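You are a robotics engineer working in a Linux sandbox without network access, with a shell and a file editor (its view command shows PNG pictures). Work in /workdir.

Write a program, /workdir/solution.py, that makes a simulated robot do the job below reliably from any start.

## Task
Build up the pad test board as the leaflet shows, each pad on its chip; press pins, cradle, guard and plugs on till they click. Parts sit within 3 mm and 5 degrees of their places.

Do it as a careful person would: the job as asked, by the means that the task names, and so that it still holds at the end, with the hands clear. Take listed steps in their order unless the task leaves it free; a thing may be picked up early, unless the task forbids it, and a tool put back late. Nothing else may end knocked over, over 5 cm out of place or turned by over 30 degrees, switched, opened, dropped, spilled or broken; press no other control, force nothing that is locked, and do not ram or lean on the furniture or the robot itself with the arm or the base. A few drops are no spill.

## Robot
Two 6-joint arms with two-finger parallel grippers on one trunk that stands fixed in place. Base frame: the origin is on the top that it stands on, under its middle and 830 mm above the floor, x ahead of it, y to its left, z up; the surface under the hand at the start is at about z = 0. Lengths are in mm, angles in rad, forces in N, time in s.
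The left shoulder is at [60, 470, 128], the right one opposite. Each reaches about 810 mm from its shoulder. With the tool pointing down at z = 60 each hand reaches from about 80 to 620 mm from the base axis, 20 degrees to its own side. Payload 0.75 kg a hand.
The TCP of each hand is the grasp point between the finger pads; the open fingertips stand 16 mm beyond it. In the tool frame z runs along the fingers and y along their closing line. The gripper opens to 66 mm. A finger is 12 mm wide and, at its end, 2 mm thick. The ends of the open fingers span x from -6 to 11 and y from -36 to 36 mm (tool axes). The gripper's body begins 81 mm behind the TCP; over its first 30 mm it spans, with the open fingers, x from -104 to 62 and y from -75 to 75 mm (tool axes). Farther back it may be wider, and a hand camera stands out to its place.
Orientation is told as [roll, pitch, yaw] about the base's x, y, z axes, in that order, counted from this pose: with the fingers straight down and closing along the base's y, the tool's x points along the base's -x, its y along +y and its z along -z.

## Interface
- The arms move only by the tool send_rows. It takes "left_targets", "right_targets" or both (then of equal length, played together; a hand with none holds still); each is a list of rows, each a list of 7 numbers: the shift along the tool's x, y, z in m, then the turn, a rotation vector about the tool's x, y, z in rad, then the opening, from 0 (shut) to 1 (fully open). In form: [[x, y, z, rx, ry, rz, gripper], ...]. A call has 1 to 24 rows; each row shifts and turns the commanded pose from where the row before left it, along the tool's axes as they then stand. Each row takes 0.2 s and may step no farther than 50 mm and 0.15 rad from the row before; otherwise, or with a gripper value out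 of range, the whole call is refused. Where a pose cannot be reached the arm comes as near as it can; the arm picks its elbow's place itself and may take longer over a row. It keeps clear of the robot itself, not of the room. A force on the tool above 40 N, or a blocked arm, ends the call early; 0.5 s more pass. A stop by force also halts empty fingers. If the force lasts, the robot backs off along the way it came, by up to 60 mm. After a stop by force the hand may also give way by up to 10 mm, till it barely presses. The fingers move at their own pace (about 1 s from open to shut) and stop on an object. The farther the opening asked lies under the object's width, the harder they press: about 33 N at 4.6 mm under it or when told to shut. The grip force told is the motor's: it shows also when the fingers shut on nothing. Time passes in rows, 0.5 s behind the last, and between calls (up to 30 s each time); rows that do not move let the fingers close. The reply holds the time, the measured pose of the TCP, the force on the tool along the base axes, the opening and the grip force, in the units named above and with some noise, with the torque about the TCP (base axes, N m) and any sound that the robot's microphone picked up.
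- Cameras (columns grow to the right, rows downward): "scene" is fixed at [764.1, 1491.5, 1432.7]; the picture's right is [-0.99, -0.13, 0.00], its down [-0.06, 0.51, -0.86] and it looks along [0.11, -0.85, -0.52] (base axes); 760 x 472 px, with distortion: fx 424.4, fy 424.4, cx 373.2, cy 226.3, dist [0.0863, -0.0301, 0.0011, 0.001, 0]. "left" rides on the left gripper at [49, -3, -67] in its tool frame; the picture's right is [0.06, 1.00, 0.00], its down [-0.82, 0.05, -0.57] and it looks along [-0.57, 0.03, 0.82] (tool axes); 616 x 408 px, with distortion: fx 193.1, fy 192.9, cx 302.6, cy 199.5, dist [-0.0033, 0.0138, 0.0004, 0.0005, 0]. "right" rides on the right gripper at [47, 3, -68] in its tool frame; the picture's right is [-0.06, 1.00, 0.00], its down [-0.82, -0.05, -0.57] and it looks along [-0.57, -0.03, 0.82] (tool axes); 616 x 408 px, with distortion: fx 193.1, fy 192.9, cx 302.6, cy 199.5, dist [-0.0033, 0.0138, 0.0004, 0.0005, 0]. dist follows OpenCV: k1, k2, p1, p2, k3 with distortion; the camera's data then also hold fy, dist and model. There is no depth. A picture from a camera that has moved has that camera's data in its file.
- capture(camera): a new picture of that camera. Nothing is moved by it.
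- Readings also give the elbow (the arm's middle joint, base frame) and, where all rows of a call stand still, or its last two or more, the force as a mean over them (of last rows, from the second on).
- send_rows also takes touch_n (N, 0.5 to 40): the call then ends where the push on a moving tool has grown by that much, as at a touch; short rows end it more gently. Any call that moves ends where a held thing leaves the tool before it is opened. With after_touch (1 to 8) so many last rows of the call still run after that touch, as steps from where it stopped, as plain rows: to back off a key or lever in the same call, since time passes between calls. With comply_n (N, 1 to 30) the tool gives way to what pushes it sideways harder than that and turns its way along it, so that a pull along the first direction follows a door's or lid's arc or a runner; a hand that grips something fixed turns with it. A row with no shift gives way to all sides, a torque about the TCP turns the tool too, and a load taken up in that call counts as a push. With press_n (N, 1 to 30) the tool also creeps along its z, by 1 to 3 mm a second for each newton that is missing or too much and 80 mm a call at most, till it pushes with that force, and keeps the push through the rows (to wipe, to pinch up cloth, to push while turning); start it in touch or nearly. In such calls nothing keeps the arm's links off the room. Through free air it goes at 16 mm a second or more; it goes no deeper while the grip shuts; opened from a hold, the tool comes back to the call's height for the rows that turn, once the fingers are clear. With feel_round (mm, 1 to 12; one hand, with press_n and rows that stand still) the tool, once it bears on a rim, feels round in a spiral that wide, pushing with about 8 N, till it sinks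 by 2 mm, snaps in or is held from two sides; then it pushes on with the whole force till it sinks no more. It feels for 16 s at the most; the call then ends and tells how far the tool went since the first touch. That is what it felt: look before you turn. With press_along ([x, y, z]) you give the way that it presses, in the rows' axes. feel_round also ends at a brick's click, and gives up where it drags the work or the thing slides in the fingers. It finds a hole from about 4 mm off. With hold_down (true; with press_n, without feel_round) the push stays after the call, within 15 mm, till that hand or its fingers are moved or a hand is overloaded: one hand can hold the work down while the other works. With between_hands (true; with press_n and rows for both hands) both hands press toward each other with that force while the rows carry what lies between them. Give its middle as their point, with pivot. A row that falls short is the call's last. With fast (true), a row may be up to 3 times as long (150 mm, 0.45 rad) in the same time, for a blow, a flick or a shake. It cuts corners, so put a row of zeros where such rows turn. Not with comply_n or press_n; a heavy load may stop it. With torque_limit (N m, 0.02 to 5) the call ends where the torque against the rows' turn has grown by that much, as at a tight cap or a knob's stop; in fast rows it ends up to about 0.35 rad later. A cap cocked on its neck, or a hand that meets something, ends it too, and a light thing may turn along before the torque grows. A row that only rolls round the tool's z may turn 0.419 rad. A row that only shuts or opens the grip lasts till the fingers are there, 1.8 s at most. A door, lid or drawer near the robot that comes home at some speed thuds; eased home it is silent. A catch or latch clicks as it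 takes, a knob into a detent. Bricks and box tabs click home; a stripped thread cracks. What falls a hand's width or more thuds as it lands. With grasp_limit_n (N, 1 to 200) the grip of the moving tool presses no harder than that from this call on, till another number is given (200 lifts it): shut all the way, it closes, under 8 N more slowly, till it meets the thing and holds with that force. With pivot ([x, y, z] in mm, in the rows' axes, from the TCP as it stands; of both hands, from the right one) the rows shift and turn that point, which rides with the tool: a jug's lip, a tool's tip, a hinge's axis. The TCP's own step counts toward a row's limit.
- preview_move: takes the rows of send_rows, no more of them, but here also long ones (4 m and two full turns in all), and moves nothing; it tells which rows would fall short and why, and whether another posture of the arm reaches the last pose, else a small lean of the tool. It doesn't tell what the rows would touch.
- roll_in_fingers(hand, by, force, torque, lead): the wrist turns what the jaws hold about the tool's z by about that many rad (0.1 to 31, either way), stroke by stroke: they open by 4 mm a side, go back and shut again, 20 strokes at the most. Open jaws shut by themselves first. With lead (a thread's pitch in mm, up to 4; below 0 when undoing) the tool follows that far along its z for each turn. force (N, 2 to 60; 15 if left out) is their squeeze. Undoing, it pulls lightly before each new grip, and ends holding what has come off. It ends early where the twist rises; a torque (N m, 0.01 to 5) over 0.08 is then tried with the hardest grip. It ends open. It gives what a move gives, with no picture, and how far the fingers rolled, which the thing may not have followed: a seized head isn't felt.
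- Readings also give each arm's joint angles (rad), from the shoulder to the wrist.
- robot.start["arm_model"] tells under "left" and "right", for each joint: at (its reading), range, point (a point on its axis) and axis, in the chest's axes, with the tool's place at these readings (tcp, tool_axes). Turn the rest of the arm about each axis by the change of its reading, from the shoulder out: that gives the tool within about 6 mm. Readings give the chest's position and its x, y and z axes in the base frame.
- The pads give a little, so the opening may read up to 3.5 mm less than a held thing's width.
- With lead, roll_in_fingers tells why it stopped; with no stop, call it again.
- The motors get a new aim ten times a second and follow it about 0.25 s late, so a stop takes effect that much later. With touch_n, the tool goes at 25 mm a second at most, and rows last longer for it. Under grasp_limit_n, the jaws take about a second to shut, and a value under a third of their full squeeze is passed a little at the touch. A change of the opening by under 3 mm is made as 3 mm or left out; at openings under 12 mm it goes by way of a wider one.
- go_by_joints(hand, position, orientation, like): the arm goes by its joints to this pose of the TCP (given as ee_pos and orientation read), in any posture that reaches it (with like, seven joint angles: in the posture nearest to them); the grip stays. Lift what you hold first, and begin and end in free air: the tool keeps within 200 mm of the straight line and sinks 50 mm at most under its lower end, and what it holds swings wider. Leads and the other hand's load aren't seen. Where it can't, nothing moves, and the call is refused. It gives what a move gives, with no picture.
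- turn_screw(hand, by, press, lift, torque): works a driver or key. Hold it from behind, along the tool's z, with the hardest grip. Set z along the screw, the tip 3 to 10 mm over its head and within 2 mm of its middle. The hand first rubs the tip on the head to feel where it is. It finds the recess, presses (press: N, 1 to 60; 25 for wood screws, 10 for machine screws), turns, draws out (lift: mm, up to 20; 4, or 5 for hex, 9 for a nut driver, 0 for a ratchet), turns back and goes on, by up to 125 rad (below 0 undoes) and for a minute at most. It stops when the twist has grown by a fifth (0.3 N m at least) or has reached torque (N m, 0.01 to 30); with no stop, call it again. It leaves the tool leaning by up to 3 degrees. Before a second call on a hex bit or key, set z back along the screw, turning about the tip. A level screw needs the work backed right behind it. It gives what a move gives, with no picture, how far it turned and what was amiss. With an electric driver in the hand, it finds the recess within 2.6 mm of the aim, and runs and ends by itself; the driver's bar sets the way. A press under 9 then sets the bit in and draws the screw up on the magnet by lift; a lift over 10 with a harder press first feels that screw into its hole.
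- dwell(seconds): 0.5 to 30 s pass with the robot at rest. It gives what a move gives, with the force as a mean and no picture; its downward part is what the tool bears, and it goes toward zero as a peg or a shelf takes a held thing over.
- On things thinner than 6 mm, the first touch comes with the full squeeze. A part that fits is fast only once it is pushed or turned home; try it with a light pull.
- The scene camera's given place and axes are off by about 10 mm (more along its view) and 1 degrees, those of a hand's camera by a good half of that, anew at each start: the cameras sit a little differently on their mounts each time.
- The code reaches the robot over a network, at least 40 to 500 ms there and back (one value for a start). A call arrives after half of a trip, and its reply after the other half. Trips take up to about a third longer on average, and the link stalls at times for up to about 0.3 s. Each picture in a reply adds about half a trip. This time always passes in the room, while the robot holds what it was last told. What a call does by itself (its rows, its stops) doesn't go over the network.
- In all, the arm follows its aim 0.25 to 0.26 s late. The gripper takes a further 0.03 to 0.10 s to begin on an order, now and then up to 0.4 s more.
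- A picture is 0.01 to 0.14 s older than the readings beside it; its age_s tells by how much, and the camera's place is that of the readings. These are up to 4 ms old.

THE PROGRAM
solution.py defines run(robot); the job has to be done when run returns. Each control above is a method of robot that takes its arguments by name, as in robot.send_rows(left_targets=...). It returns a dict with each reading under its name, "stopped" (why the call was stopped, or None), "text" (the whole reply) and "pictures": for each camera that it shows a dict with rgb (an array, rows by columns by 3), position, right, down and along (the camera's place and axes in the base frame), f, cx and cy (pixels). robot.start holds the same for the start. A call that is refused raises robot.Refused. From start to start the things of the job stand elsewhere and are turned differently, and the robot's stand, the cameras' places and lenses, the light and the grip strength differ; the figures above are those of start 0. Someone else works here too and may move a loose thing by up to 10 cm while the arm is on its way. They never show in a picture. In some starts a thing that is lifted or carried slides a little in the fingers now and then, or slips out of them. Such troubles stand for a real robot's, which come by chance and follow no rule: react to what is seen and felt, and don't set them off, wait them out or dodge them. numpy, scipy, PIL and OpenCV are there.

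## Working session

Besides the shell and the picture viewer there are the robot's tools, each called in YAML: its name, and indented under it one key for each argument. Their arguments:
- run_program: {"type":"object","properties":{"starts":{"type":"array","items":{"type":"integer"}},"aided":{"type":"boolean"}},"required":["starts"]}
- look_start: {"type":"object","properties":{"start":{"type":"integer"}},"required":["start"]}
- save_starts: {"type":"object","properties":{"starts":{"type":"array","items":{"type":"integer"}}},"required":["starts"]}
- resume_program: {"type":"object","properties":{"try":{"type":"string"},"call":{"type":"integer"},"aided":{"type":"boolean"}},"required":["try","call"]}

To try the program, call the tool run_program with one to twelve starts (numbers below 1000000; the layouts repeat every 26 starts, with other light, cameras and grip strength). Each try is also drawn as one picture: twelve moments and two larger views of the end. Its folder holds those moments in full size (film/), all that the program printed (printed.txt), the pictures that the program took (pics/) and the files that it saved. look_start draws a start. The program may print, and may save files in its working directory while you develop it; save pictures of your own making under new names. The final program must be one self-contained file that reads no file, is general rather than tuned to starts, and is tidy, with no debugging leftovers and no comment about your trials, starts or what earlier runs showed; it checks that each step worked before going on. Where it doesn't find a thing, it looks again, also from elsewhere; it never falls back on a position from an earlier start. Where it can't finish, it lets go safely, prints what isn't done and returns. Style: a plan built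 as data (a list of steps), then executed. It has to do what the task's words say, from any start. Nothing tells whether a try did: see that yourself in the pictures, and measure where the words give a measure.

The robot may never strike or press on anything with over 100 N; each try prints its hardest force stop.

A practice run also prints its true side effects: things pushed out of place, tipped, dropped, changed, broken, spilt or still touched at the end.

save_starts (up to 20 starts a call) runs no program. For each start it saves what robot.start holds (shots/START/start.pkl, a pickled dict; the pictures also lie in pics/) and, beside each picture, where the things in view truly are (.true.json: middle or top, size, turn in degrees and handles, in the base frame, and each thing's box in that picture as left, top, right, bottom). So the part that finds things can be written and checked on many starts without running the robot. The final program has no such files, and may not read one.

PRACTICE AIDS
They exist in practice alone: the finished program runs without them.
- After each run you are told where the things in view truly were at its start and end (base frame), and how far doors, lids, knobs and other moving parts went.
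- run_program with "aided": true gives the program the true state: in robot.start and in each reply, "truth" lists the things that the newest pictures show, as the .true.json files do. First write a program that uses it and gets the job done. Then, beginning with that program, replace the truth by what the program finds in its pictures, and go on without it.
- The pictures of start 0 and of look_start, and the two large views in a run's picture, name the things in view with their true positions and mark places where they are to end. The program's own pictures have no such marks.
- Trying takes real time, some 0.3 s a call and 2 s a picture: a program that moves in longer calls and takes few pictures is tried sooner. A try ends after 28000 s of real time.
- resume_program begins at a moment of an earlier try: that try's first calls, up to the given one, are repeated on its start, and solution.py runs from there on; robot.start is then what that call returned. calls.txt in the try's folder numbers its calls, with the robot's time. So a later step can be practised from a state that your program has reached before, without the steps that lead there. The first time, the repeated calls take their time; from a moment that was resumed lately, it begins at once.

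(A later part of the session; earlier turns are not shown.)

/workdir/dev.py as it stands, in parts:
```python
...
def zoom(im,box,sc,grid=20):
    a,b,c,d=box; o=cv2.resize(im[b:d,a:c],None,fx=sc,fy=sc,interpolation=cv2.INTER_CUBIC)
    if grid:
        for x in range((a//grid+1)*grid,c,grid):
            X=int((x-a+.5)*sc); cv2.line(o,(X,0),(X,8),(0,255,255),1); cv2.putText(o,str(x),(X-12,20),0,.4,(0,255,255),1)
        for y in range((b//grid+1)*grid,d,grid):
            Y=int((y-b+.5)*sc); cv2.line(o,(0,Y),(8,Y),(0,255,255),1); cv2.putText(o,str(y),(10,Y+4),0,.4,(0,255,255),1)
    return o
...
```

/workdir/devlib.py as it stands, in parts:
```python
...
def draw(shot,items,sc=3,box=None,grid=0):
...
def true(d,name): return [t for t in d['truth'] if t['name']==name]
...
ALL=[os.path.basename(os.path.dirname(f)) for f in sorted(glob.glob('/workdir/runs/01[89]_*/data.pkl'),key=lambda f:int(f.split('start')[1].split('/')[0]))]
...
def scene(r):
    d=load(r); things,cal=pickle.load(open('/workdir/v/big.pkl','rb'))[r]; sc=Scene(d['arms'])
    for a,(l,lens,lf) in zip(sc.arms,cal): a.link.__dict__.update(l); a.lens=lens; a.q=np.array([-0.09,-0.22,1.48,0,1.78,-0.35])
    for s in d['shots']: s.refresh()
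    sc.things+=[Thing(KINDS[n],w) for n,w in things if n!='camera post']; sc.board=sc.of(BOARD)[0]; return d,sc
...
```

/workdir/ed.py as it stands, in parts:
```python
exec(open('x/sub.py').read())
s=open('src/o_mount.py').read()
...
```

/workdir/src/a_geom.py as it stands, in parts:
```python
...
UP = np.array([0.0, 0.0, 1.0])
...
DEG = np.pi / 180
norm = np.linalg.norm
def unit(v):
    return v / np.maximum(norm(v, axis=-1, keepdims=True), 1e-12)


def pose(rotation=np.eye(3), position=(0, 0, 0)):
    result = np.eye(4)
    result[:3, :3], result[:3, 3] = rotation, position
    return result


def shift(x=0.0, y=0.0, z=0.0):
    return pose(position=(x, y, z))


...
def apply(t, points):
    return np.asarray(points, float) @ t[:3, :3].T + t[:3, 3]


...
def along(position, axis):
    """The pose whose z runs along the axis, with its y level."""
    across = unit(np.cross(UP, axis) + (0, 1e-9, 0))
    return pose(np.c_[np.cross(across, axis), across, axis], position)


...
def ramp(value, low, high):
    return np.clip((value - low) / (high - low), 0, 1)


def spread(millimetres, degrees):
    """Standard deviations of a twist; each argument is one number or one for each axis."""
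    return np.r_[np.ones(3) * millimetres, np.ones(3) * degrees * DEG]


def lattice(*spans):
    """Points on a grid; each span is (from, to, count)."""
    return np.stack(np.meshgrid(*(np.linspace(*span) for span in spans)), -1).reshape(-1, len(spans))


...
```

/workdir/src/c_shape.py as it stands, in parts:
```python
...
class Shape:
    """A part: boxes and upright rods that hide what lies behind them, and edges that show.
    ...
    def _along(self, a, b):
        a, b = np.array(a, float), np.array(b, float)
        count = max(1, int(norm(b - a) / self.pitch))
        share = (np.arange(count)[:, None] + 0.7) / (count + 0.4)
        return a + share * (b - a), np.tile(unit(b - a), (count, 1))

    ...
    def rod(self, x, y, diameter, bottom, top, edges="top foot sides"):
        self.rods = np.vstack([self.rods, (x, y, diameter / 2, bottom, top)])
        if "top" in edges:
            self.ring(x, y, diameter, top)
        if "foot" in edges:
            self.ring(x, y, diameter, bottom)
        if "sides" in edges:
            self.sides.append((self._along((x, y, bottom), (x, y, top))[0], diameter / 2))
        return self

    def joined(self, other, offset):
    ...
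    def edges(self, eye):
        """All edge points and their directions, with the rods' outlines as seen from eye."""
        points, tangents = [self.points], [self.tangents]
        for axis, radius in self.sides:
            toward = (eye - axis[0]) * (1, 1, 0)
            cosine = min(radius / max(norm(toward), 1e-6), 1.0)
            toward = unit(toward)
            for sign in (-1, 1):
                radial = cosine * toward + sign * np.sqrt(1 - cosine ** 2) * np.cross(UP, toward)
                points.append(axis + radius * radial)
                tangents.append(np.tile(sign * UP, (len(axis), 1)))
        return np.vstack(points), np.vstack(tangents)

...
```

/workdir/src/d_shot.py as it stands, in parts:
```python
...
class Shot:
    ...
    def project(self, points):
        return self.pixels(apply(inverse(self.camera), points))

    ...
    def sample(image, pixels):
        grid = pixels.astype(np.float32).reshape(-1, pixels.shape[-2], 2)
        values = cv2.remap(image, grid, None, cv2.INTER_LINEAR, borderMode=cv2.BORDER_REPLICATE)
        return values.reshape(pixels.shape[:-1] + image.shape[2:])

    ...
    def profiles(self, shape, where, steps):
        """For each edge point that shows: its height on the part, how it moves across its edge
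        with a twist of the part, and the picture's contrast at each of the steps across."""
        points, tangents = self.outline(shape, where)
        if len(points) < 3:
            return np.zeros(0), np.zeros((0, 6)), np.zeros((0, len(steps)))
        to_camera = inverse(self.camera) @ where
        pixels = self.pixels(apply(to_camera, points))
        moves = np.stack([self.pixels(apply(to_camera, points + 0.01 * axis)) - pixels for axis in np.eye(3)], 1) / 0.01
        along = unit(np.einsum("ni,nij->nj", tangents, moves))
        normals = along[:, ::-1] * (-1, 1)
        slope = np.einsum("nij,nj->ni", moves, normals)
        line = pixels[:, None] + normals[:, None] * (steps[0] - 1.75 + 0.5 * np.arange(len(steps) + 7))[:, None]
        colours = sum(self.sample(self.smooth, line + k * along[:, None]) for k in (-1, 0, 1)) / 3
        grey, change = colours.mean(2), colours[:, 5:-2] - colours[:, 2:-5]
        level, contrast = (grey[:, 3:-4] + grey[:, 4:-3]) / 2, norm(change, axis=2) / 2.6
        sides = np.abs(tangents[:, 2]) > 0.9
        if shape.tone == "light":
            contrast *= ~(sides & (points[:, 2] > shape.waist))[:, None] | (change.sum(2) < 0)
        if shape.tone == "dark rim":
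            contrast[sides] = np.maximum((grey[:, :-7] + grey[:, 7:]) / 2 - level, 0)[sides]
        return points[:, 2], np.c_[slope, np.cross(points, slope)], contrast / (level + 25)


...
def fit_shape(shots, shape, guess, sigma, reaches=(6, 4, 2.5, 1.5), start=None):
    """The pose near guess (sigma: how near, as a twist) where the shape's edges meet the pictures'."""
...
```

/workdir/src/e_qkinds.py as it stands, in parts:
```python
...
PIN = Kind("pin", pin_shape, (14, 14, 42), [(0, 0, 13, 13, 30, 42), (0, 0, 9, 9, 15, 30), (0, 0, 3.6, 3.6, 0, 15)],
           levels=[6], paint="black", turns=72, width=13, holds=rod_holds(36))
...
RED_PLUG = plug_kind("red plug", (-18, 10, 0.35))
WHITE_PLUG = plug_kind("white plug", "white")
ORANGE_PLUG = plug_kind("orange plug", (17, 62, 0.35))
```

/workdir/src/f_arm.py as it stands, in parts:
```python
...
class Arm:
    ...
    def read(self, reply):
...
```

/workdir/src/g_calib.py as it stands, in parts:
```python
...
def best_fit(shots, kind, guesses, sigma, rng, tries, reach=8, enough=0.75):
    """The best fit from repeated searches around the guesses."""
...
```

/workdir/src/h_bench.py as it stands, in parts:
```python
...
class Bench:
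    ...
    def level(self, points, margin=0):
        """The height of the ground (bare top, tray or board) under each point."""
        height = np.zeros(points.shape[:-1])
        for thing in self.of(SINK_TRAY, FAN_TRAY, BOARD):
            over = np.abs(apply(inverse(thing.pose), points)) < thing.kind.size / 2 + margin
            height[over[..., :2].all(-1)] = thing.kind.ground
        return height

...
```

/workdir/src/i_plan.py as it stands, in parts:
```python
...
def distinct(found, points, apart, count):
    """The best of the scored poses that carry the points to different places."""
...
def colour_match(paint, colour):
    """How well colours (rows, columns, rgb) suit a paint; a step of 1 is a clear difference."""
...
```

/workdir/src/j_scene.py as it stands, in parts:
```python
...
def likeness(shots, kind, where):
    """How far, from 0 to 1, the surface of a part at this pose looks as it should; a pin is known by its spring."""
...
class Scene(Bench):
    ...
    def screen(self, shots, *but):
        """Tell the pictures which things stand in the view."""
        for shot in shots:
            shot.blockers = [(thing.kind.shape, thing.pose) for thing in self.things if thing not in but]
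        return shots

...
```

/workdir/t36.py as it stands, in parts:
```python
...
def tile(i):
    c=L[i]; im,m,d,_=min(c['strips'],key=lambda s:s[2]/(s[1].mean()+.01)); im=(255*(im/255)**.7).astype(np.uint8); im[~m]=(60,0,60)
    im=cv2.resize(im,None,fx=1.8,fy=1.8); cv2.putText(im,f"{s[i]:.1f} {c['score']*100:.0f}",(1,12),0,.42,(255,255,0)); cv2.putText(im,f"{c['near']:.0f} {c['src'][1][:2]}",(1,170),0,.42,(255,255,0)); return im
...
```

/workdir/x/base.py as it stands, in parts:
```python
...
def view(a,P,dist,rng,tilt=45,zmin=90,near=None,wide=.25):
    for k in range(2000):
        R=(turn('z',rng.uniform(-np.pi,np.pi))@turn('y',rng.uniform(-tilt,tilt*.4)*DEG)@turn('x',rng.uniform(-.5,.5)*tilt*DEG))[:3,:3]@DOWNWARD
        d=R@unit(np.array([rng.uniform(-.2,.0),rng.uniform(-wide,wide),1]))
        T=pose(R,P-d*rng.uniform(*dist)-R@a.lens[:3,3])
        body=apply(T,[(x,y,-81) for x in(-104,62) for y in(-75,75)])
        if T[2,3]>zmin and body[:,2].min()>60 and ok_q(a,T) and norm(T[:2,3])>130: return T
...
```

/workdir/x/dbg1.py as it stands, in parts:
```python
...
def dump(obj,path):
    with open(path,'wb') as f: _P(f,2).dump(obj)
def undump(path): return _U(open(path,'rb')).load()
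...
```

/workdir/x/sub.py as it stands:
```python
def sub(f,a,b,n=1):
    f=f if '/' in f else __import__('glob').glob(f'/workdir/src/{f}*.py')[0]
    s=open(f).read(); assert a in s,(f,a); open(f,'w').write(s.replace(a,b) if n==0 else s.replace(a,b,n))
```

```bash
cd /workdir; sed -n 112,138p src/i_plan.py; sed -n 59,97p src/a_geom.py; cat t34.py | head -20
```

```text
def distinct(found, points, apart, count):
    """The best of the scored poses that carry the points to different places."""
    kept, places = [], np.zeros((0, len(points), 3))
    for score, where in sorted(found, key=lambda pair: -pair[0]):
        place = apply(where, points)
        if len(kept) < count and (norm(places - place, axis=2).max(1) > apart).all():
            kept, places = kept + [(score, where)], np.vstack([places, [place]])
    return kept


def correlate(image, kernel):
    return cv2.filter2D(image, -1, kernel, borderType=cv2.BORDER_CONSTANT)


def colour_match(paint, colour):
    """How well colours (rows, columns, rgb) suit a paint; a step of 1 is a clear difference."""
    hue, saturation, value = np.moveaxis(cv2.cvtColor(np.float32(colour), cv2.COLOR_RGB2HSV), -1, 0)
    if paint == "black":
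        return 2 * np.log(120 / (value + 8))
    if paint == "white":
        return 3 * np.log(value + 8) - 6 * np.maximum(saturation - 0.15, 0)
    first, last, least = paint
    astray = np.abs(wrap((hue - (first + last) / 2) * DEG)) / DEG - (last - first) / 2
    washed_out = (least < 0.15) * 0.4 * ramp(np.min(colour, -1), 235, 250)
    return np.float32(np.maximum(ramp(astray, 8, 0) * ramp(saturation, least / 2, least), washed_out))
def heading(t):
    return np.arctan2(t[1, 0], t[0, 0])


def flat(x, y, z, yaw):
    return shift(x, y, z) @ turn("z", yaw)


def along(position, axis):
    """The pose whose z runs along the axis, with its y level."""
    across = unit(np.cross(UP, axis) + (0, 1e-9, 0))
    return pose(np.c_[np.cross(across, axis), across, axis], position)


def wrap(angle):
    return (angle + np.pi) % (2 * np.pi) - np.pi


def ramp(value, low, high):
    return np.clip((value - low) / (high - low), 0, 1)


def spread(millimetres, degrees):
    """Standard deviations of a twist; each argument is one number or one for each axis."""
    return np.r_[np.ones(3) * millimetres, np.ones(3) * degrees * DEG]


def lattice(*spans):
    """Points on a grid; each span is (from, to, count)."""
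    return np.stack(np.meshgrid(*(np.linspace(*span) for span in spans)), -1).reshape(-1, len(spans))


def between(start, end, pace):
    """Poses on the straight way from start to end, without the first."""
    rotation = to_twist(inverse(start) @ end)[3:]
    way = end[:3, 3] - start[:3, 3]
    count = int(max(norm(way) / pace, norm(rotation) * 250 / pace)) + 1
    return np.array([pose(start[:3, :3] @ rotvec(rotation * share), start[:3, 3] + way * share)
                     for share in np.arange(1, count + 1) / count])
from devlib import *
D=pickle.load(open('v/rods.pkl','rb'))
ZS=np.arange(-8,50,.6); XS=np.arange(-16,16.1,.8)
for c in D:
    t=c['t']; ax=c['pose'][:3,2]; tilt=np.arccos(ax[2].clip(-1,1))/DEG
    c['dtilt']=tilt-t.get('tilt',0); c['yaw']=np.arctan2(ax[1],ax[0])/DEG; c['near']=norm(c['err'])
if __name__=='__main__':
    P=[c for c in D if c['kind']=='pin']; print(len(P))
    G=[c for c in P if c['near']<4 and c['merit']>.55]
    print([ (int(c['t']['yaw']),int(c['yaw'])) for c in G[::25]])
    def tile(c):
        im,m,d,_=min(c['strips'],key=lambda s:s[2]/(s[1].mean()+.01)); im=(255*(im/255)**.7).astype(np.uint8); im[~m]=(60,0,60)
        im=cv2.resize(im,None,fx=1.8,fy=1.8); cv2.putText(im,f"{c['merit']*100:.0f} {c['score']*100:.0f}",(1,12),0,.42,(255,255,0)); cv2.putText(im,f"{c['near']:.0f}",(1,170),0,.42,(255,255,0)); return im
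    def uniq(L):
        o=[]
        for c in L:
            if not any(u['src']==c['src'] and norm(u['pose'][:3,3]-c['pose'][:3,3])<8 for u in o): o.append(c)
        return o
    A=uniq(sorted([c for c in P if c['near']<5 and c['score']>.5],key=lambda c:-c['merit'])); A=A[::-1][:48]
    B=uniq(sorted([c for c in P if c['near']>8],key=lambda c:-c['merit']))[:48]
```

```bash
cd /workdir; cp -r src old/src_0900; cat > /tmp/e2.py <<'EOF'
exec(open('x/sub.py').read())
# shapes: tapered sides
sub('c_shape','''            self.sides.append((self._along((x, y, bottom), (x, y, top))[0], diameter / 2))
        return self
''','''            self.cone(x, y, diameter, diameter, bottom, top)
        return self

    def cone(self, x, y, lower, upper, bottom, top):
        """The sides of something round that has these two diameters at its ends."""
        axis, taper = self._along((x, y, bottom), (x, y, top))[0], (upper - lower) / 2 / (top - bottom)
        self.sides.append((axis, lower / 2 + taper * (axis[:, 2:] - bottom), taper))
        return self
''')
sub('c_shape','''        for axis, radius in self.sides:
            toward = (eye - axis[0]) * (1, 1, 0)
            cosine = min(radius / max(norm(toward), 1e-6), 1.0)
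''','''        for axis, radii, taper in self.sides:
            toward = (eye - axis[0]) * (1, 1, 0)
            cosine = np.clip((radii[0, 0] + taper * (eye - axis[0])[2]) / max(norm(toward), 1e-6), -1, 1)
''')
sub('c_shape','''                points.append(axis + radius * radial)
                tangents.append(np.tile(sign * UP, (len(axis), 1)))''','''                points.append(axis + radii * radial)
                tangents.append(np.tile(sign * unit(UP + taper * radial), (len(axis), 1)))''')
sub('d_shot','''        level, contrast = (grey[:, 3:-4] + grey[:, 4:-3]) / 2, norm(change, axis=2) / 2.6
''','''        level = grey.mean(1, keepdims=True) if shape.waist else (grey[:, 3:-4] + grey[:, 4:-3]) / 2
        contrast = norm(change, axis=2) / 2.6
''')
EOF
python /tmp/e2.py
cat > x/rod.py <<'EOF'
PAR=dict(tone=None,rim=0)
def pin_shape(pitch):
    shape = Shape(0.55 * pitch, waist=29).cone(0, 0, 1.5, 3.6, 0, 1.8)
    shape.pitch = pitch
    shape.rod(0, 0, 3.6, 1.8, 15, "sides").rod(0, 0, 9.6, 15.4, 16.9, "foot sides")
    return shape.rod(0, 0, 7, 17, 30, "").rod(0, 0, 13, 30.2, 42)

def plug_shape(pitch, tone):
    shape = Shape(0.55 * pitch, tone, waist=10).cone(0, 0, 1.5, 3.8, 0, 1.8)
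    shape.pitch = pitch
    return shape.rod(0, 0, 3.8, 1.8, 10, "sides").rod(0, 0, 13, 10.2, 32)
def reshape(kind,draw):
    g=np.sqrt(max(kind.size)); kind.shape,kind.sketch=draw(g/5),draw(g/2.2)
reshape(PIN,pin_shape)
for k in(RED_PLUG,WHITE_PLUG,ORANGE_PLUG): reshape(k,lambda p:plug_shape(p,"light" if k is WHITE_PLUG else None))
PIN.profile=np.array([[(3,1.8),(8,1.8),(12,1.8),(16,4.8)],[(31,6.5),(34,6.5),(38,6.5),(41,6.5)]])
for k in(RED_PLUG,WHITE_PLUG,ORANGE_PLUG): k.profile=np.array([[(2,1.9),(4,1.9),(6,1.9),(8,1.9)],[(12,6.5),(18,6.5),(24,6.5),(30,6.5)]])

class RodView:
    def __init__(self, shot, kind, around):
        self.shot, self.kind, self.scale = shot, kind, shot.focal[0] / norm(shot.camera[:3, 3] - around)
        dx, dy = (cv2.Sobel(shot.smooth, -1, k, 1 - k, scale=1 / 8) for k in (1, 0))
        xx, yy, xy = (product.mean(2) for product in (dx * dx, dy * dy, dx * dy))
        clear = shot.free / (xx + yy + np.square(0.03 * (shot.smooth.mean(2) + 25)))
        self.edges = cv2.GaussianBlur(np.float32(np.dstack([(xx - yy) * clear, 2 * xy * clear])), (0, 0), 0.4+0.4 * self.scale)
        self.paint = colour_match(kind.paint, shot.smooth)

    def marks(self, tips, axes):
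        kind, shot, length = self.kind, self.shot, self.kind.size[2]
        tip, top = (shot.project(tips + height * axes).astype(np.float32) for height in (0, length))
        run = (top - tip)[:, None] / length
        normal = unit(run[..., ::-1] * (-1, 1))
        doubled = np.stack([normal[..., 0] ** 2 - normal[..., 1] ** 2, 2 * normal.prod(2)], -1)
        marks = 1
        for (heights, radii), side in itertools.product(kind.profile.transpose(0, 2, 1)[..., None], (-1, 1)):
            edges = shot.sample(self.edges, tip[:, None] + heights * run + side * self.scale * radii * normal)
            marks = marks * (np.maximum((edges * doubled).sum(2).mean(1), 0) + 0.1)
        def tone(heights): return shot.sample(self.paint, tip[:, None] + np.array(heights)[:, None] * run).mean(1)
        if kind is PIN: paint = np.minimum(tone((5,8,11,16)),tone((33,36,39)))-tone(range(19,28,2))
        elif kind is WHITE_PLUG: paint = np.minimum(tone((13,17)),tone((25,29)))-tone((8,34,35))
        else: paint = np.minimum(tone((13,17)),tone((25,29)))-tone((6,37))
        return marks ** 0.25 * (0.3+ramp(paint, -0.3, 0.6))

def rod_guesses(scene, shots, kind, around, reach, count=5):
    views, rng = [RodView(shot, kind, around) for shot in shots], scene.rng
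    n=int(min(32000,6000+12*reach**2))
    ways = rng.uniform((-reach, -reach, -1, 0, -0.65), (reach, reach, 2, 2 * np.pi, 0.45), (n, 5))
    for share in (1, 0.5, 0.25):
        axes = np.c_[np.cos(ways[:, 3]), np.sin(ways[:, 3]), np.zeros(len(ways))]*np.cos(ways[:,4:]) + np.sin(ways[:, 4:]) * UP
        if share == 1:
            ways[:, :2] += around[:2] + axes[:, :2] * (kind.head - kind.middle)[2]
            ways[:, 2] += scene.level(ways[:, :3] + rng.normal(size=(len(ways), 3)) * 3) + 6.5
        scores = sum(view.marks(ways[:, :3] - kind.head[2] * axes, axes) for view in views)
        order = np.argsort(-scores)[:3000]
        best = order[np.sort(np.unique(np.floor(ways[order][:, [0, 1, 3]] / (5, 5, 0.4)), axis=0, return_index=True)[1])[:150]]
        found = [(scores[k], along(ways[k, :3] - kind.head[2] * axes[k], axes[k])) for k in best[:40]] if share == 0.25 else []
        ways = np.tile(ways[best], (50, 1))
        ways[len(best):] += rng.normal(size=ways[len(best):].shape) * share * (1.5, 1.5, 1.5, 0.1, 0.15)
    return distinct(found, [np.zeros(3), kind.head], 9, count)
EOF
cat > t44.py <<'EOF'
from devlib import *
from multiprocessing import Pool
cv2.setNumThreads(1)
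exec(open('x/rod.py').read())
def cases(r):
    d,sc=scene(r); A=d['shots']
    for name in('push pin','sensor plug'):
        for i,s in enumerate(A):
            if s.tag==name:
                S=[s]+([A[i+1]] if i+1<len(A) and A[i+1].tag==name+' 2' else []); t=[t for t in true(d,name) if norm(t['centre']-s.at)<1][0]
                if t.get('tilt',0) in(0,180): continue
                k=PIN
                if name!='push pin':
                    c=np.array([[np.percentile(colour_match(p.paint,x.sample(x.smooth,x.project(s.at+lattice((-8,8,9),(-8,8,9),(0,0,1))))[None]),75) for x in S] for p in(RED_PLUG,ORANGE_PLUG)]).mean(1)
                    k=WHITE_PLUG if c.max()<.4 else (RED_PLUG,ORANGE_PLUG)[c.argmax()]
                yield sc,sc.screen(S),k,t,i
def one(r):
    out=[]; rng=np.random.default_rng(1)
    for sc,S,k,t,i in cases(r):
        t0=time.time(); G=rod_guesses(sc,S,k,t['centre']+rng.uniform(-10,10,3)*(1,1,0),22); t1=time.time()-t0; res=[]
        for g,w in G:
            f=best_fit(S,k,[w],spread(2.5,(5,5,.01)),sc.rng,2,6)
            res.append(dict(g=g/len(S),pose=f.pose,score=f.score,count=f.count,like=likeness(S,k,f.pose),err=apply(f.pose,k.middle)-t['centre'],dt=np.arccos(f.pose[2,2].clip(-1,1))/DEG-t['tilt']))
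        out.append(dict(r=r,i=i,k=k.name,t=t,res=res,n=len(S),time=(t1,time.time()-t0)))
    return out
if __name__=='__main__':
    R=sum(Pool(2).map(one,ALL,1),[]); pickle.dump(R,open('v/rod2.pkl','wb')); print(len(R),'time',np.mean([c['time'] for c in R],0))
    for name in('pin','red plug','orange plug','white plug'):
        M=[];F=[];E=[];DT=[]
        for c in R:
            if c['k']!=name: continue
            b=max(c['res'],key=lambda x:x['score']*x['like']); m=b['score']*b['like']
            if norm(b['err'])>5 or abs(b['dt'])>9 or m<.45: print('  ',c['r'],c['i'],name,c['n'],'tilt',c['t']['tilt'],'z',c['t']['centre'][2],f"score {b['score']:.2f} like {b['like']:.2f} g {b['g']:.2f}",b['err'],round(b['dt']))
            else: M.append((b['score'],m,b['g'])); E.append(b['err']); DT.append(b['dt'])
            F+=[(x['score'],x['score']*x['like'],x['g']) for x in c['res'] if norm(x['err'])>9 or x['pose'][:3,2]@b['pose'][:3,2]<.8]
        print(name,len(M),'true p5/50',np.percentile(M,[5,50],0).ravel(),'false p50/95/100',np.percentile(F,[50,95,100],0).ravel(),'err sd',np.std(E,0),np.mean(E,0),'tilt',np.mean(DT).round(1),np.std(DT).round(1))
EOF
time python t44.py
```

```text
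154 time [0.21 0.83]
   018_start0 54 pin 2 tilt 112 z 14.0 score 0.79 like 0.94 g 0.78 [5.64 1.15 1.71] 2
   018_start0 56 pin 2 tilt 83 z 14.0 score 0.79 like 1.00 g 1.04 [5.78 2.08 1.22] 0
   018_start0 69 pin 2 tilt 114 z 14.0 score 0.74 like 0.54 g 0.63 [5.57 2.48 1.97] 1
   019_start1 54 pin 2 tilt 82 z 6.0 score 0.46 like 0.97 g 0.57 [ -5.54 -10.14  -4.11] -13
   019_start1 56 pin 2 tilt 82 z 6.0 score 0.60 like 0.75 g 0.57 [-1.1  -8.98  0.31] 1
   019_start1 58 pin 2 tilt 83 z 6.0 score 0.68 like 1.00 g 0.75 [-6.44 -9.93 -1.38] -14
   019_start1 70 pin 2 tilt 82 z 14.0 score 0.37 like 0.52 g 0.89 [-29.9   -5.77   4.71] 8
   019_start2 38 pin 2 tilt 75 z 12.0 score 0.77 like 1.00 g 0.62 [ 6.3  -2.17  1.44] 0
   019_start2 40 pin 2 tilt 83 z 14.0 score 0.79 like 1.00 g 0.86 [ 6.76 -2.25  0.38] -1
   019_start2 52 pin 2 tilt 83 z 6.0 score 0.47 like 1.00 g 0.68 [ 5.77 -6.08 -0.25] 0
   019_start2 54 pin 2 tilt 83 z 6.0 score 0.68 like 1.00 g 0.73 [ 8.28 -4.78  0.07] 0
   019_start4 38 pin 2 tilt 82 z 6.0 score 0.56 like 1.00 g 0.68 [ 0.39  0.27 -1.27] -19
   019_start4 57 pin 2 tilt 82 z 6.0 score 0.51 like 1.00 g 0.70 [ 4.55 -0.55 -3.11] -7
   019_start8 56 pin 1 tilt 83 z 14.0 score 0.64 like 1.00 g 1.00 [-5.09 -2.78 11.12] 33
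   019_start8 57 pin 1 tilt 82 z 6.0 score 0.59 like 1.00 g 0.57 [-0.6  -3.1  -4.34] 11
   019_start8 58 pin 1 tilt 96 z 9.0 score 0.50 like 0.90 g 0.79 [-2.07 -1.49  3.2 ] 28
   019_start10 38 pin 2 tilt 83 z 14.0 score 0.73 like 1.00 g 0.63 [-5.47  0.76  0.56] 0
   019_start10 55 pin 2 tilt 82 z 6.0 score 0.60 like 1.00 g 0.73 [-5.44  1.02  1.61] 0
   019_start10 57 pin 2 tilt 95 z 8.0 score 0.75 like 1.00 g 0.78 [-4.67  0.97  4.26] 2
   019_start12 52 pin 2 tilt 83 z 6.0 score 0.60 like 1.00 g 0.72 [-4.33 -4.43  0.31] 1
   019_start12 54 pin 2 tilt 108 z 13.0 score 0.77 like 1.00 g 0.82 [-3.16 -4.26  0.89] 4
   019_start12 64 pin 2 tilt 82 z 6.0 score 0.69 like 1.00 g 0.77 [-4.09 -5.51  0.58] 0
   018_start13 70 pin 2 tilt 83 z 14.0 score 0.67 like 1.00 g 0.82 [ 2.36  1.21 -0.93] -11
   018_start14 38 pin 2 tilt 82 z 14.0 score 0.59 like 1.00 g 0.65 [-4.23  3.28 -3.1 ] 16
   018_start14 50 pin 2 tilt 82 z 14.0 score 0.79 like 1.00 g 0.92 [-5.64  3.4   0.94] -1
   018_start14 52 pin 2 tilt 82 z 14.0 score 0.73 like 1.00 g 0.68 [-5.83  4.71  1.23] 1
   018_start14 54 pin 2 tilt 82 z 6.0 score 0.49 like 1.00 g 0.68 [-5.17  2.28 -2.44] -11
   018_start15 53 pin 2 tilt 83 z 14.0 score 0.60 like 1.00 g 0.69 [ 0.62 -1.28  2.09] 17
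   018_start17 54 pin 2 tilt 113 z 14.0 score 0.77 like 0.84 g 0.80 [4.61 1.17 2.52] 0
   018_start17 56 pin 2 tilt 82 z 14.0 score 0.59 like 1.00 g 0.93 [4.66 1.   3.27] 16
   018_start17 64 pin 2 tilt 82 z 14.0 score 0.78 like 1.00 g 0.83 [ 5.42 -0.25  0.95] 0
   018_start17 70 pin 2 tilt 83 z 6.0 score 0.71 like 1.00 g 0.75 [ 5.92 -0.83  0.97] -4
   018_start19 40 pin 2 tilt 82 z 14.0 score 0.55 like 1.00 g 0.84 [-0.99  2.65  6.87] 46
   018_start20 54 pin 2 tilt 83 z 6.0 score 0.52 like 1.00 g 0.78 [ 1.96  3.02 -6.98] 7
   018_start20 62 pin 2 tilt 77 z 13.0 score 0.59 like 1.00 g 0.66 [3.61 3.14 2.02] -1
   018_start21 56 pin 2 tilt 82 z 14.0 score 0.53 like 0.83 g 0.68 [ 4.18  1.41 -3.  ] -3
   018_start25 64 pin 2 tilt 64 z 10.0 score 0.49 like 1.00 g 0.48 [ 3.5  -0.73  2.  ] 26
   019_start32 54 pin 2 tilt 91 z 7.0 score 0.55 like 1.00 g 0.78 [ 4.26  5.08 -0.08] -9
   019_start32 56 pin 2 tilt 83 z 6.0 score 0.54 like 1.00 g 0.82 [-14.69  22.73   0.69] -4
   019_start32 58 pin 2 tilt 95 z 8.0 score 0.52 like 1.00 g 0.77 [ 6.15  7.01 -3.74] 14
   019_start32 70 pin 2 tilt 83 z 14.0 score 0.80 like 0.81 g 0.85 [3.75 7.38 0.5 ] -1
pin 46 true p5/50 [0.55 0.52 0.53 0.71 0.71 0.74] false p50/95/100 [0.39 0.29 0.65 0.56 0.53 0.84 0.68 0.68 1.  ] err sd [1.91 1.66 0.9 ] [0.31 0.68 1.33] tilt -0.1 2.1
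   019_start1 50 red plug 2 tilt 90 z 14.0 score 0.56 like 1.00 g 0.83 [ 0.17 -2.33 -6.89] -45
   019_start5 38 red plug 2 tilt 127 z 14.0 score 0.56 like 1.00 g 0.62 [ -1.43   0.72 -15.42] -88
   019_start9 46 red plug 2 tilt 90 z 14.0 score 0.64 like 1.00 g 0.90 [1.61 1.29 0.29] -10
   019_start10 42 red plug 2 tilt 90 z 14.0 score 0.62 like 1.00 g 1.01 [-5.38  0.86 -0.61] 2
   019_start11 42 red plug 2 tilt 90 z 14.0 score 0.58 like 1.00 g 0.81 [-0.1   0.31  1.04] 30
   018_start14 68 red plug 2 tilt 90 z 14.0 score 0.63 like 1.00 g 0.94 [-1.77  4.84  0.89] 1
   018_start17 40 red plug 2 tilt 90 z 6.0 score 0.58 like 1.00 g 1.24 [ 7.26 -3.35 -0.04] -1
red plug 16 true p5/50 [0.53 0.53 0.73 0.66 0.66 0.92] false p50/95/100 [0.49 0.49 0.88 0.58 0.58 1.04 0.75 0.75 1.09] err sd [2.29 2.27 1.15] [0.8  0.05 0.17] tilt -0.7 3.4
   019_start1 48 orange plug 2 tilt 99 z 9.0 score 0.79 like 1.00 g 1.00 [ 4.69 -6.07 -1.09] 3
   019_start5 50 orange plug 2 tilt 90 z 14.0 score 0.81 like 1.00 g 0.73 [ 5.29 -4.05 -5.74] -1
   019_start7 66 orange plug 2 tilt 90 z 6.0 score 0.67 like 1.00 g 1.13 [5.53 0.89 0.51] -2
   019_start9 44 orange plug 2 tilt 90 z 6.0 score 0.54 like 1.00 g 0.85 [1.07 1.41 5.81] 24
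   019_start10 50 orange plug 2 tilt 90 z 14.0 score 0.79 like 1.00 g 0.98 [-5.55  1.9   0.19] 0
   019_start11 50 orange plug 2 tilt 90 z 14.0 score 0.51 like 1.00 g 0.73 [-6.06  5.29  1.1 ] 48
   018_start17 42 orange plug 2 tilt 90 z 14.0 score 0.70 like 1.00 g 0.76 [ 7.13 -2.68  0.26] 0
   018_start20 40 orange plug 2 tilt 90 z 6.0 score 0.64 like 1.00 g 1.06 [-0.03  5.41  1.22] 3
   018_start24 42 orange plug 2 tilt 90 z 14.0 score 0.59 like 1.00 g 0.84 [ 7.93  2.52 -3.68] -18
   018_start25 48 orange plug 2 tilt 90 z 14.0 score 0.43 like 1.00 g 0.60 [-1.84 10.24 -4.64] 2
orange plug 13 true p5/50 [0.57 0.57 0.82 0.67 0.67 1.03] false p50/95/100 [0.44 0.44 0.81 0.58 0.58 0.93 0.69 0.69 0.97] err sd [2.54 1.87 1.01] [0.6  0.3  0.37] tilt 0.2 2.8
   019_start1 44 white plug 2 tilt 90 z 14.0 score 0.71 like 1.00 g 1.06 [ 5.99 -3.63  0.88] 2
   019_start2 62 white plug 2 tilt 90 z 14.0 score 0.59 like 1.00 g 0.85 [ 3.95 -2.68  2.06] 6
   019_start10 48 white plug 2 tilt 90 z 14.0 score 0.69 like 1.00 g 1.02 [-5.12  1.89  1.03] 4
   019_start11 38 white plug 2 tilt 90 z 6.0 score 0.56 like 1.00 g 1.16 [-6.36 -0.61  0.09] 0
   018_start13 40 white plug 2 tilt 90 z 14.0 score 0.53 like 1.00 g 0.81 [2.76 0.76 0.01] -23
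   018_start14 70 white plug 2 tilt 90 z 14.0 score 0.64 like 1.00 g 1.02 [-0.58  4.46  2.46] 4
   018_start17 38 white plug 2 tilt 90 z 14.0 score 0.71 like 1.00 g 1.05 [ 7.06 -2.58  0.08] -2
   018_start20 46 white plug 2 tilt 90 z 6.0 score 0.58 like 1.00 g 0.70 [2.56 5.34 0.2 ] -7
   018_start25 46 white plug 2 tilt 90 z 6.0 score 0.57 like 1.00 g 0.77 [2.67 0.02 2.38] 11
white plug 12 true p5/50 [0.57 0.57 0.53 0.66 0.66 0.79] false p50/95/100 [0.33 0.3  0.61 0.54 0.54 0.82 0.57 0.57 0.86] err sd [1.94 1.92 0.42] [0.2  0.06 0.91] tilt 1.2 3.0
real	1m14.198s
user	2m22.618s
sys	0m2.450s
```

```bash
cd /workdir; cat > p11.py <<'EOF'
# consistent rod pairs with reference poses -> v/pairs.pkl
from t44 import *
def one(r):
    out=[]
    for sc,S,k,t,i in cases(r):
        V=[RodView(s,k,t['centre']) for s in S]; G=lattice((-10,10,21),(-10,10,21),(0,0,1))+t['centre']+(0,0,.7); tl=t['tilt']*DEG; B=[]
        for yaw in np.arange(0,360,4)*DEG:
            ax=np.array([np.cos(yaw)*np.sin(tl),np.sin(yaw)*np.sin(tl),np.cos(tl)]); M=[v.marks(G-k.middle[2]*ax,np.tile(ax,(len(G),1))) for v in V]
            B.append((sum(m.max() for m in M),[along(G[m.argmax()]-k.middle[2]*ax,ax) for m in M]))
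        B.sort(key=lambda b:-b[0]); F=max(([best_fit([s],k,[w],spread((.01,2,3),(3,.01,.01)),sc.rng,2,6) for s,w in zip(S,W)] for _,W in B[:8]),key=lambda F:sum(f.score for f in F))
        d=apply(F[0].pose,k.middle)-apply(F[-1].pose,k.middle); S[-1].camera=shift(*d)@S[-1].camera if len(S)>1 else S[0].camera
        f=fit_shape(S,k.shape,F[0].pose,spread(1,(3,1,.01)),(2,1.5))
        out.append(dict(r=r,i=i,k=k,t=t,S=S,pose=f.pose,score=f.score,d=norm(d),singles=[x.score for x in F],things=[(x.kind,x.pose) for x in sc.things],base=norm(S[0].camera[:3,3]-S[-1].camera[:3,3]),dist=[norm(s.camera[:3,3]-t['centre']) for s in S]))
    dump(out,f'v/pairs_{r}.pkl'); return [(c['k'].name,c['score'],c['d'],c['base'],np.mean(c['dist']),min(c['singles'])) for c in out]
if __name__=='__main__':
    R=sum(Pool(2).map(one,ALL,1),[])
    for n in('pin','red plug','orange plug','white plug'): print(n,np.percentile([x[1:] for x in R if x[0]==n],[0,10,50,90,100],0).T.round(2).tolist())
EOF
time python p11.py
```

```text
pin [[0.32, 0.56, 0.71, 0.79, 0.84], [0.0, 0.13, 0.39, 1.45, 10.49], [0.0, 37.83, 39.35, 41.2, 48.54], [153.98, 158.33, 162.27, 167.27, 236.98], [0.34, 0.54, 0.68, 0.78, 0.82]]
red plug [[0.38, 0.53, 0.62, 0.79, 0.85], [0.07, 0.15, 0.32, 1.05, 1.93], [37.64, 38.12, 40.28, 42.53, 44.47], [155.43, 158.73, 163.9, 168.34, 238.21], [0.49, 0.51, 0.62, 0.77, 0.83]]
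orange plug [[0.48, 0.55, 0.69, 0.74, 0.81], [0.0, 0.18, 0.37, 0.72, 1.37], [0.0, 37.91, 40.29, 41.32, 43.03], [153.1, 161.77, 164.2, 167.8, 169.25], [0.42, 0.48, 0.67, 0.75, 0.79]]
white plug [[0.33, 0.53, 0.64, 0.79, 0.82], [0.0, 0.07, 0.31, 0.75, 0.9], [0.0, 38.19, 39.86, 41.01, 42.36], [156.1, 160.11, 162.86, 169.06, 237.94], [0.34, 0.49, 0.62, 0.76, 0.8]]
real	1m1.537s
user	1m53.734s
sys	0m2.684s
```

```bash
cd /workdir; cat > t45.py <<'EOF'
from t44 import *
C=sum([undump(f'v/pairs_{r}.pkl') for r in ALL],[])
def tile(c,w=None):
    s=c['S'][0]; s.blockers=[]; p=s.project(apply(c['pose'],c['k'].middle)).astype(int); box=(p[0]-32,p[1]-32,p[0]+32,p[1]+32)
    a=zoom(s.rgb,box,2.5,0); cv2.putText(a,f"{c['r'][9:]}/{c['i']} {c['score']:.2f}",(2,12),0,.4,(255,255,0))
    return np.vstack([a,draw(s,[(c['k'].shape,c['pose'] if w is None else w)],2.5,box)])
def sheet(T,n=12):
    T=T+[0*T[0]]*(-len(T)%n); cv2.imwrite('v/a.png',np.vstack([np.hstack(T[i:i+n]) for i in range(0,len(T),n)])[...,::-1])
if __name__=='__main__':
    sheet([tile(c) for c in sorted([c for c in C if c['k'] is PIN],key=lambda c:c['score'])[:24]]+[tile(c) for c in sorted([c for c in C if c['k'] is not PIN],key=lambda c:c['score'])[:12]])
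EOF
python t45.py
```

```text
(no output)
```

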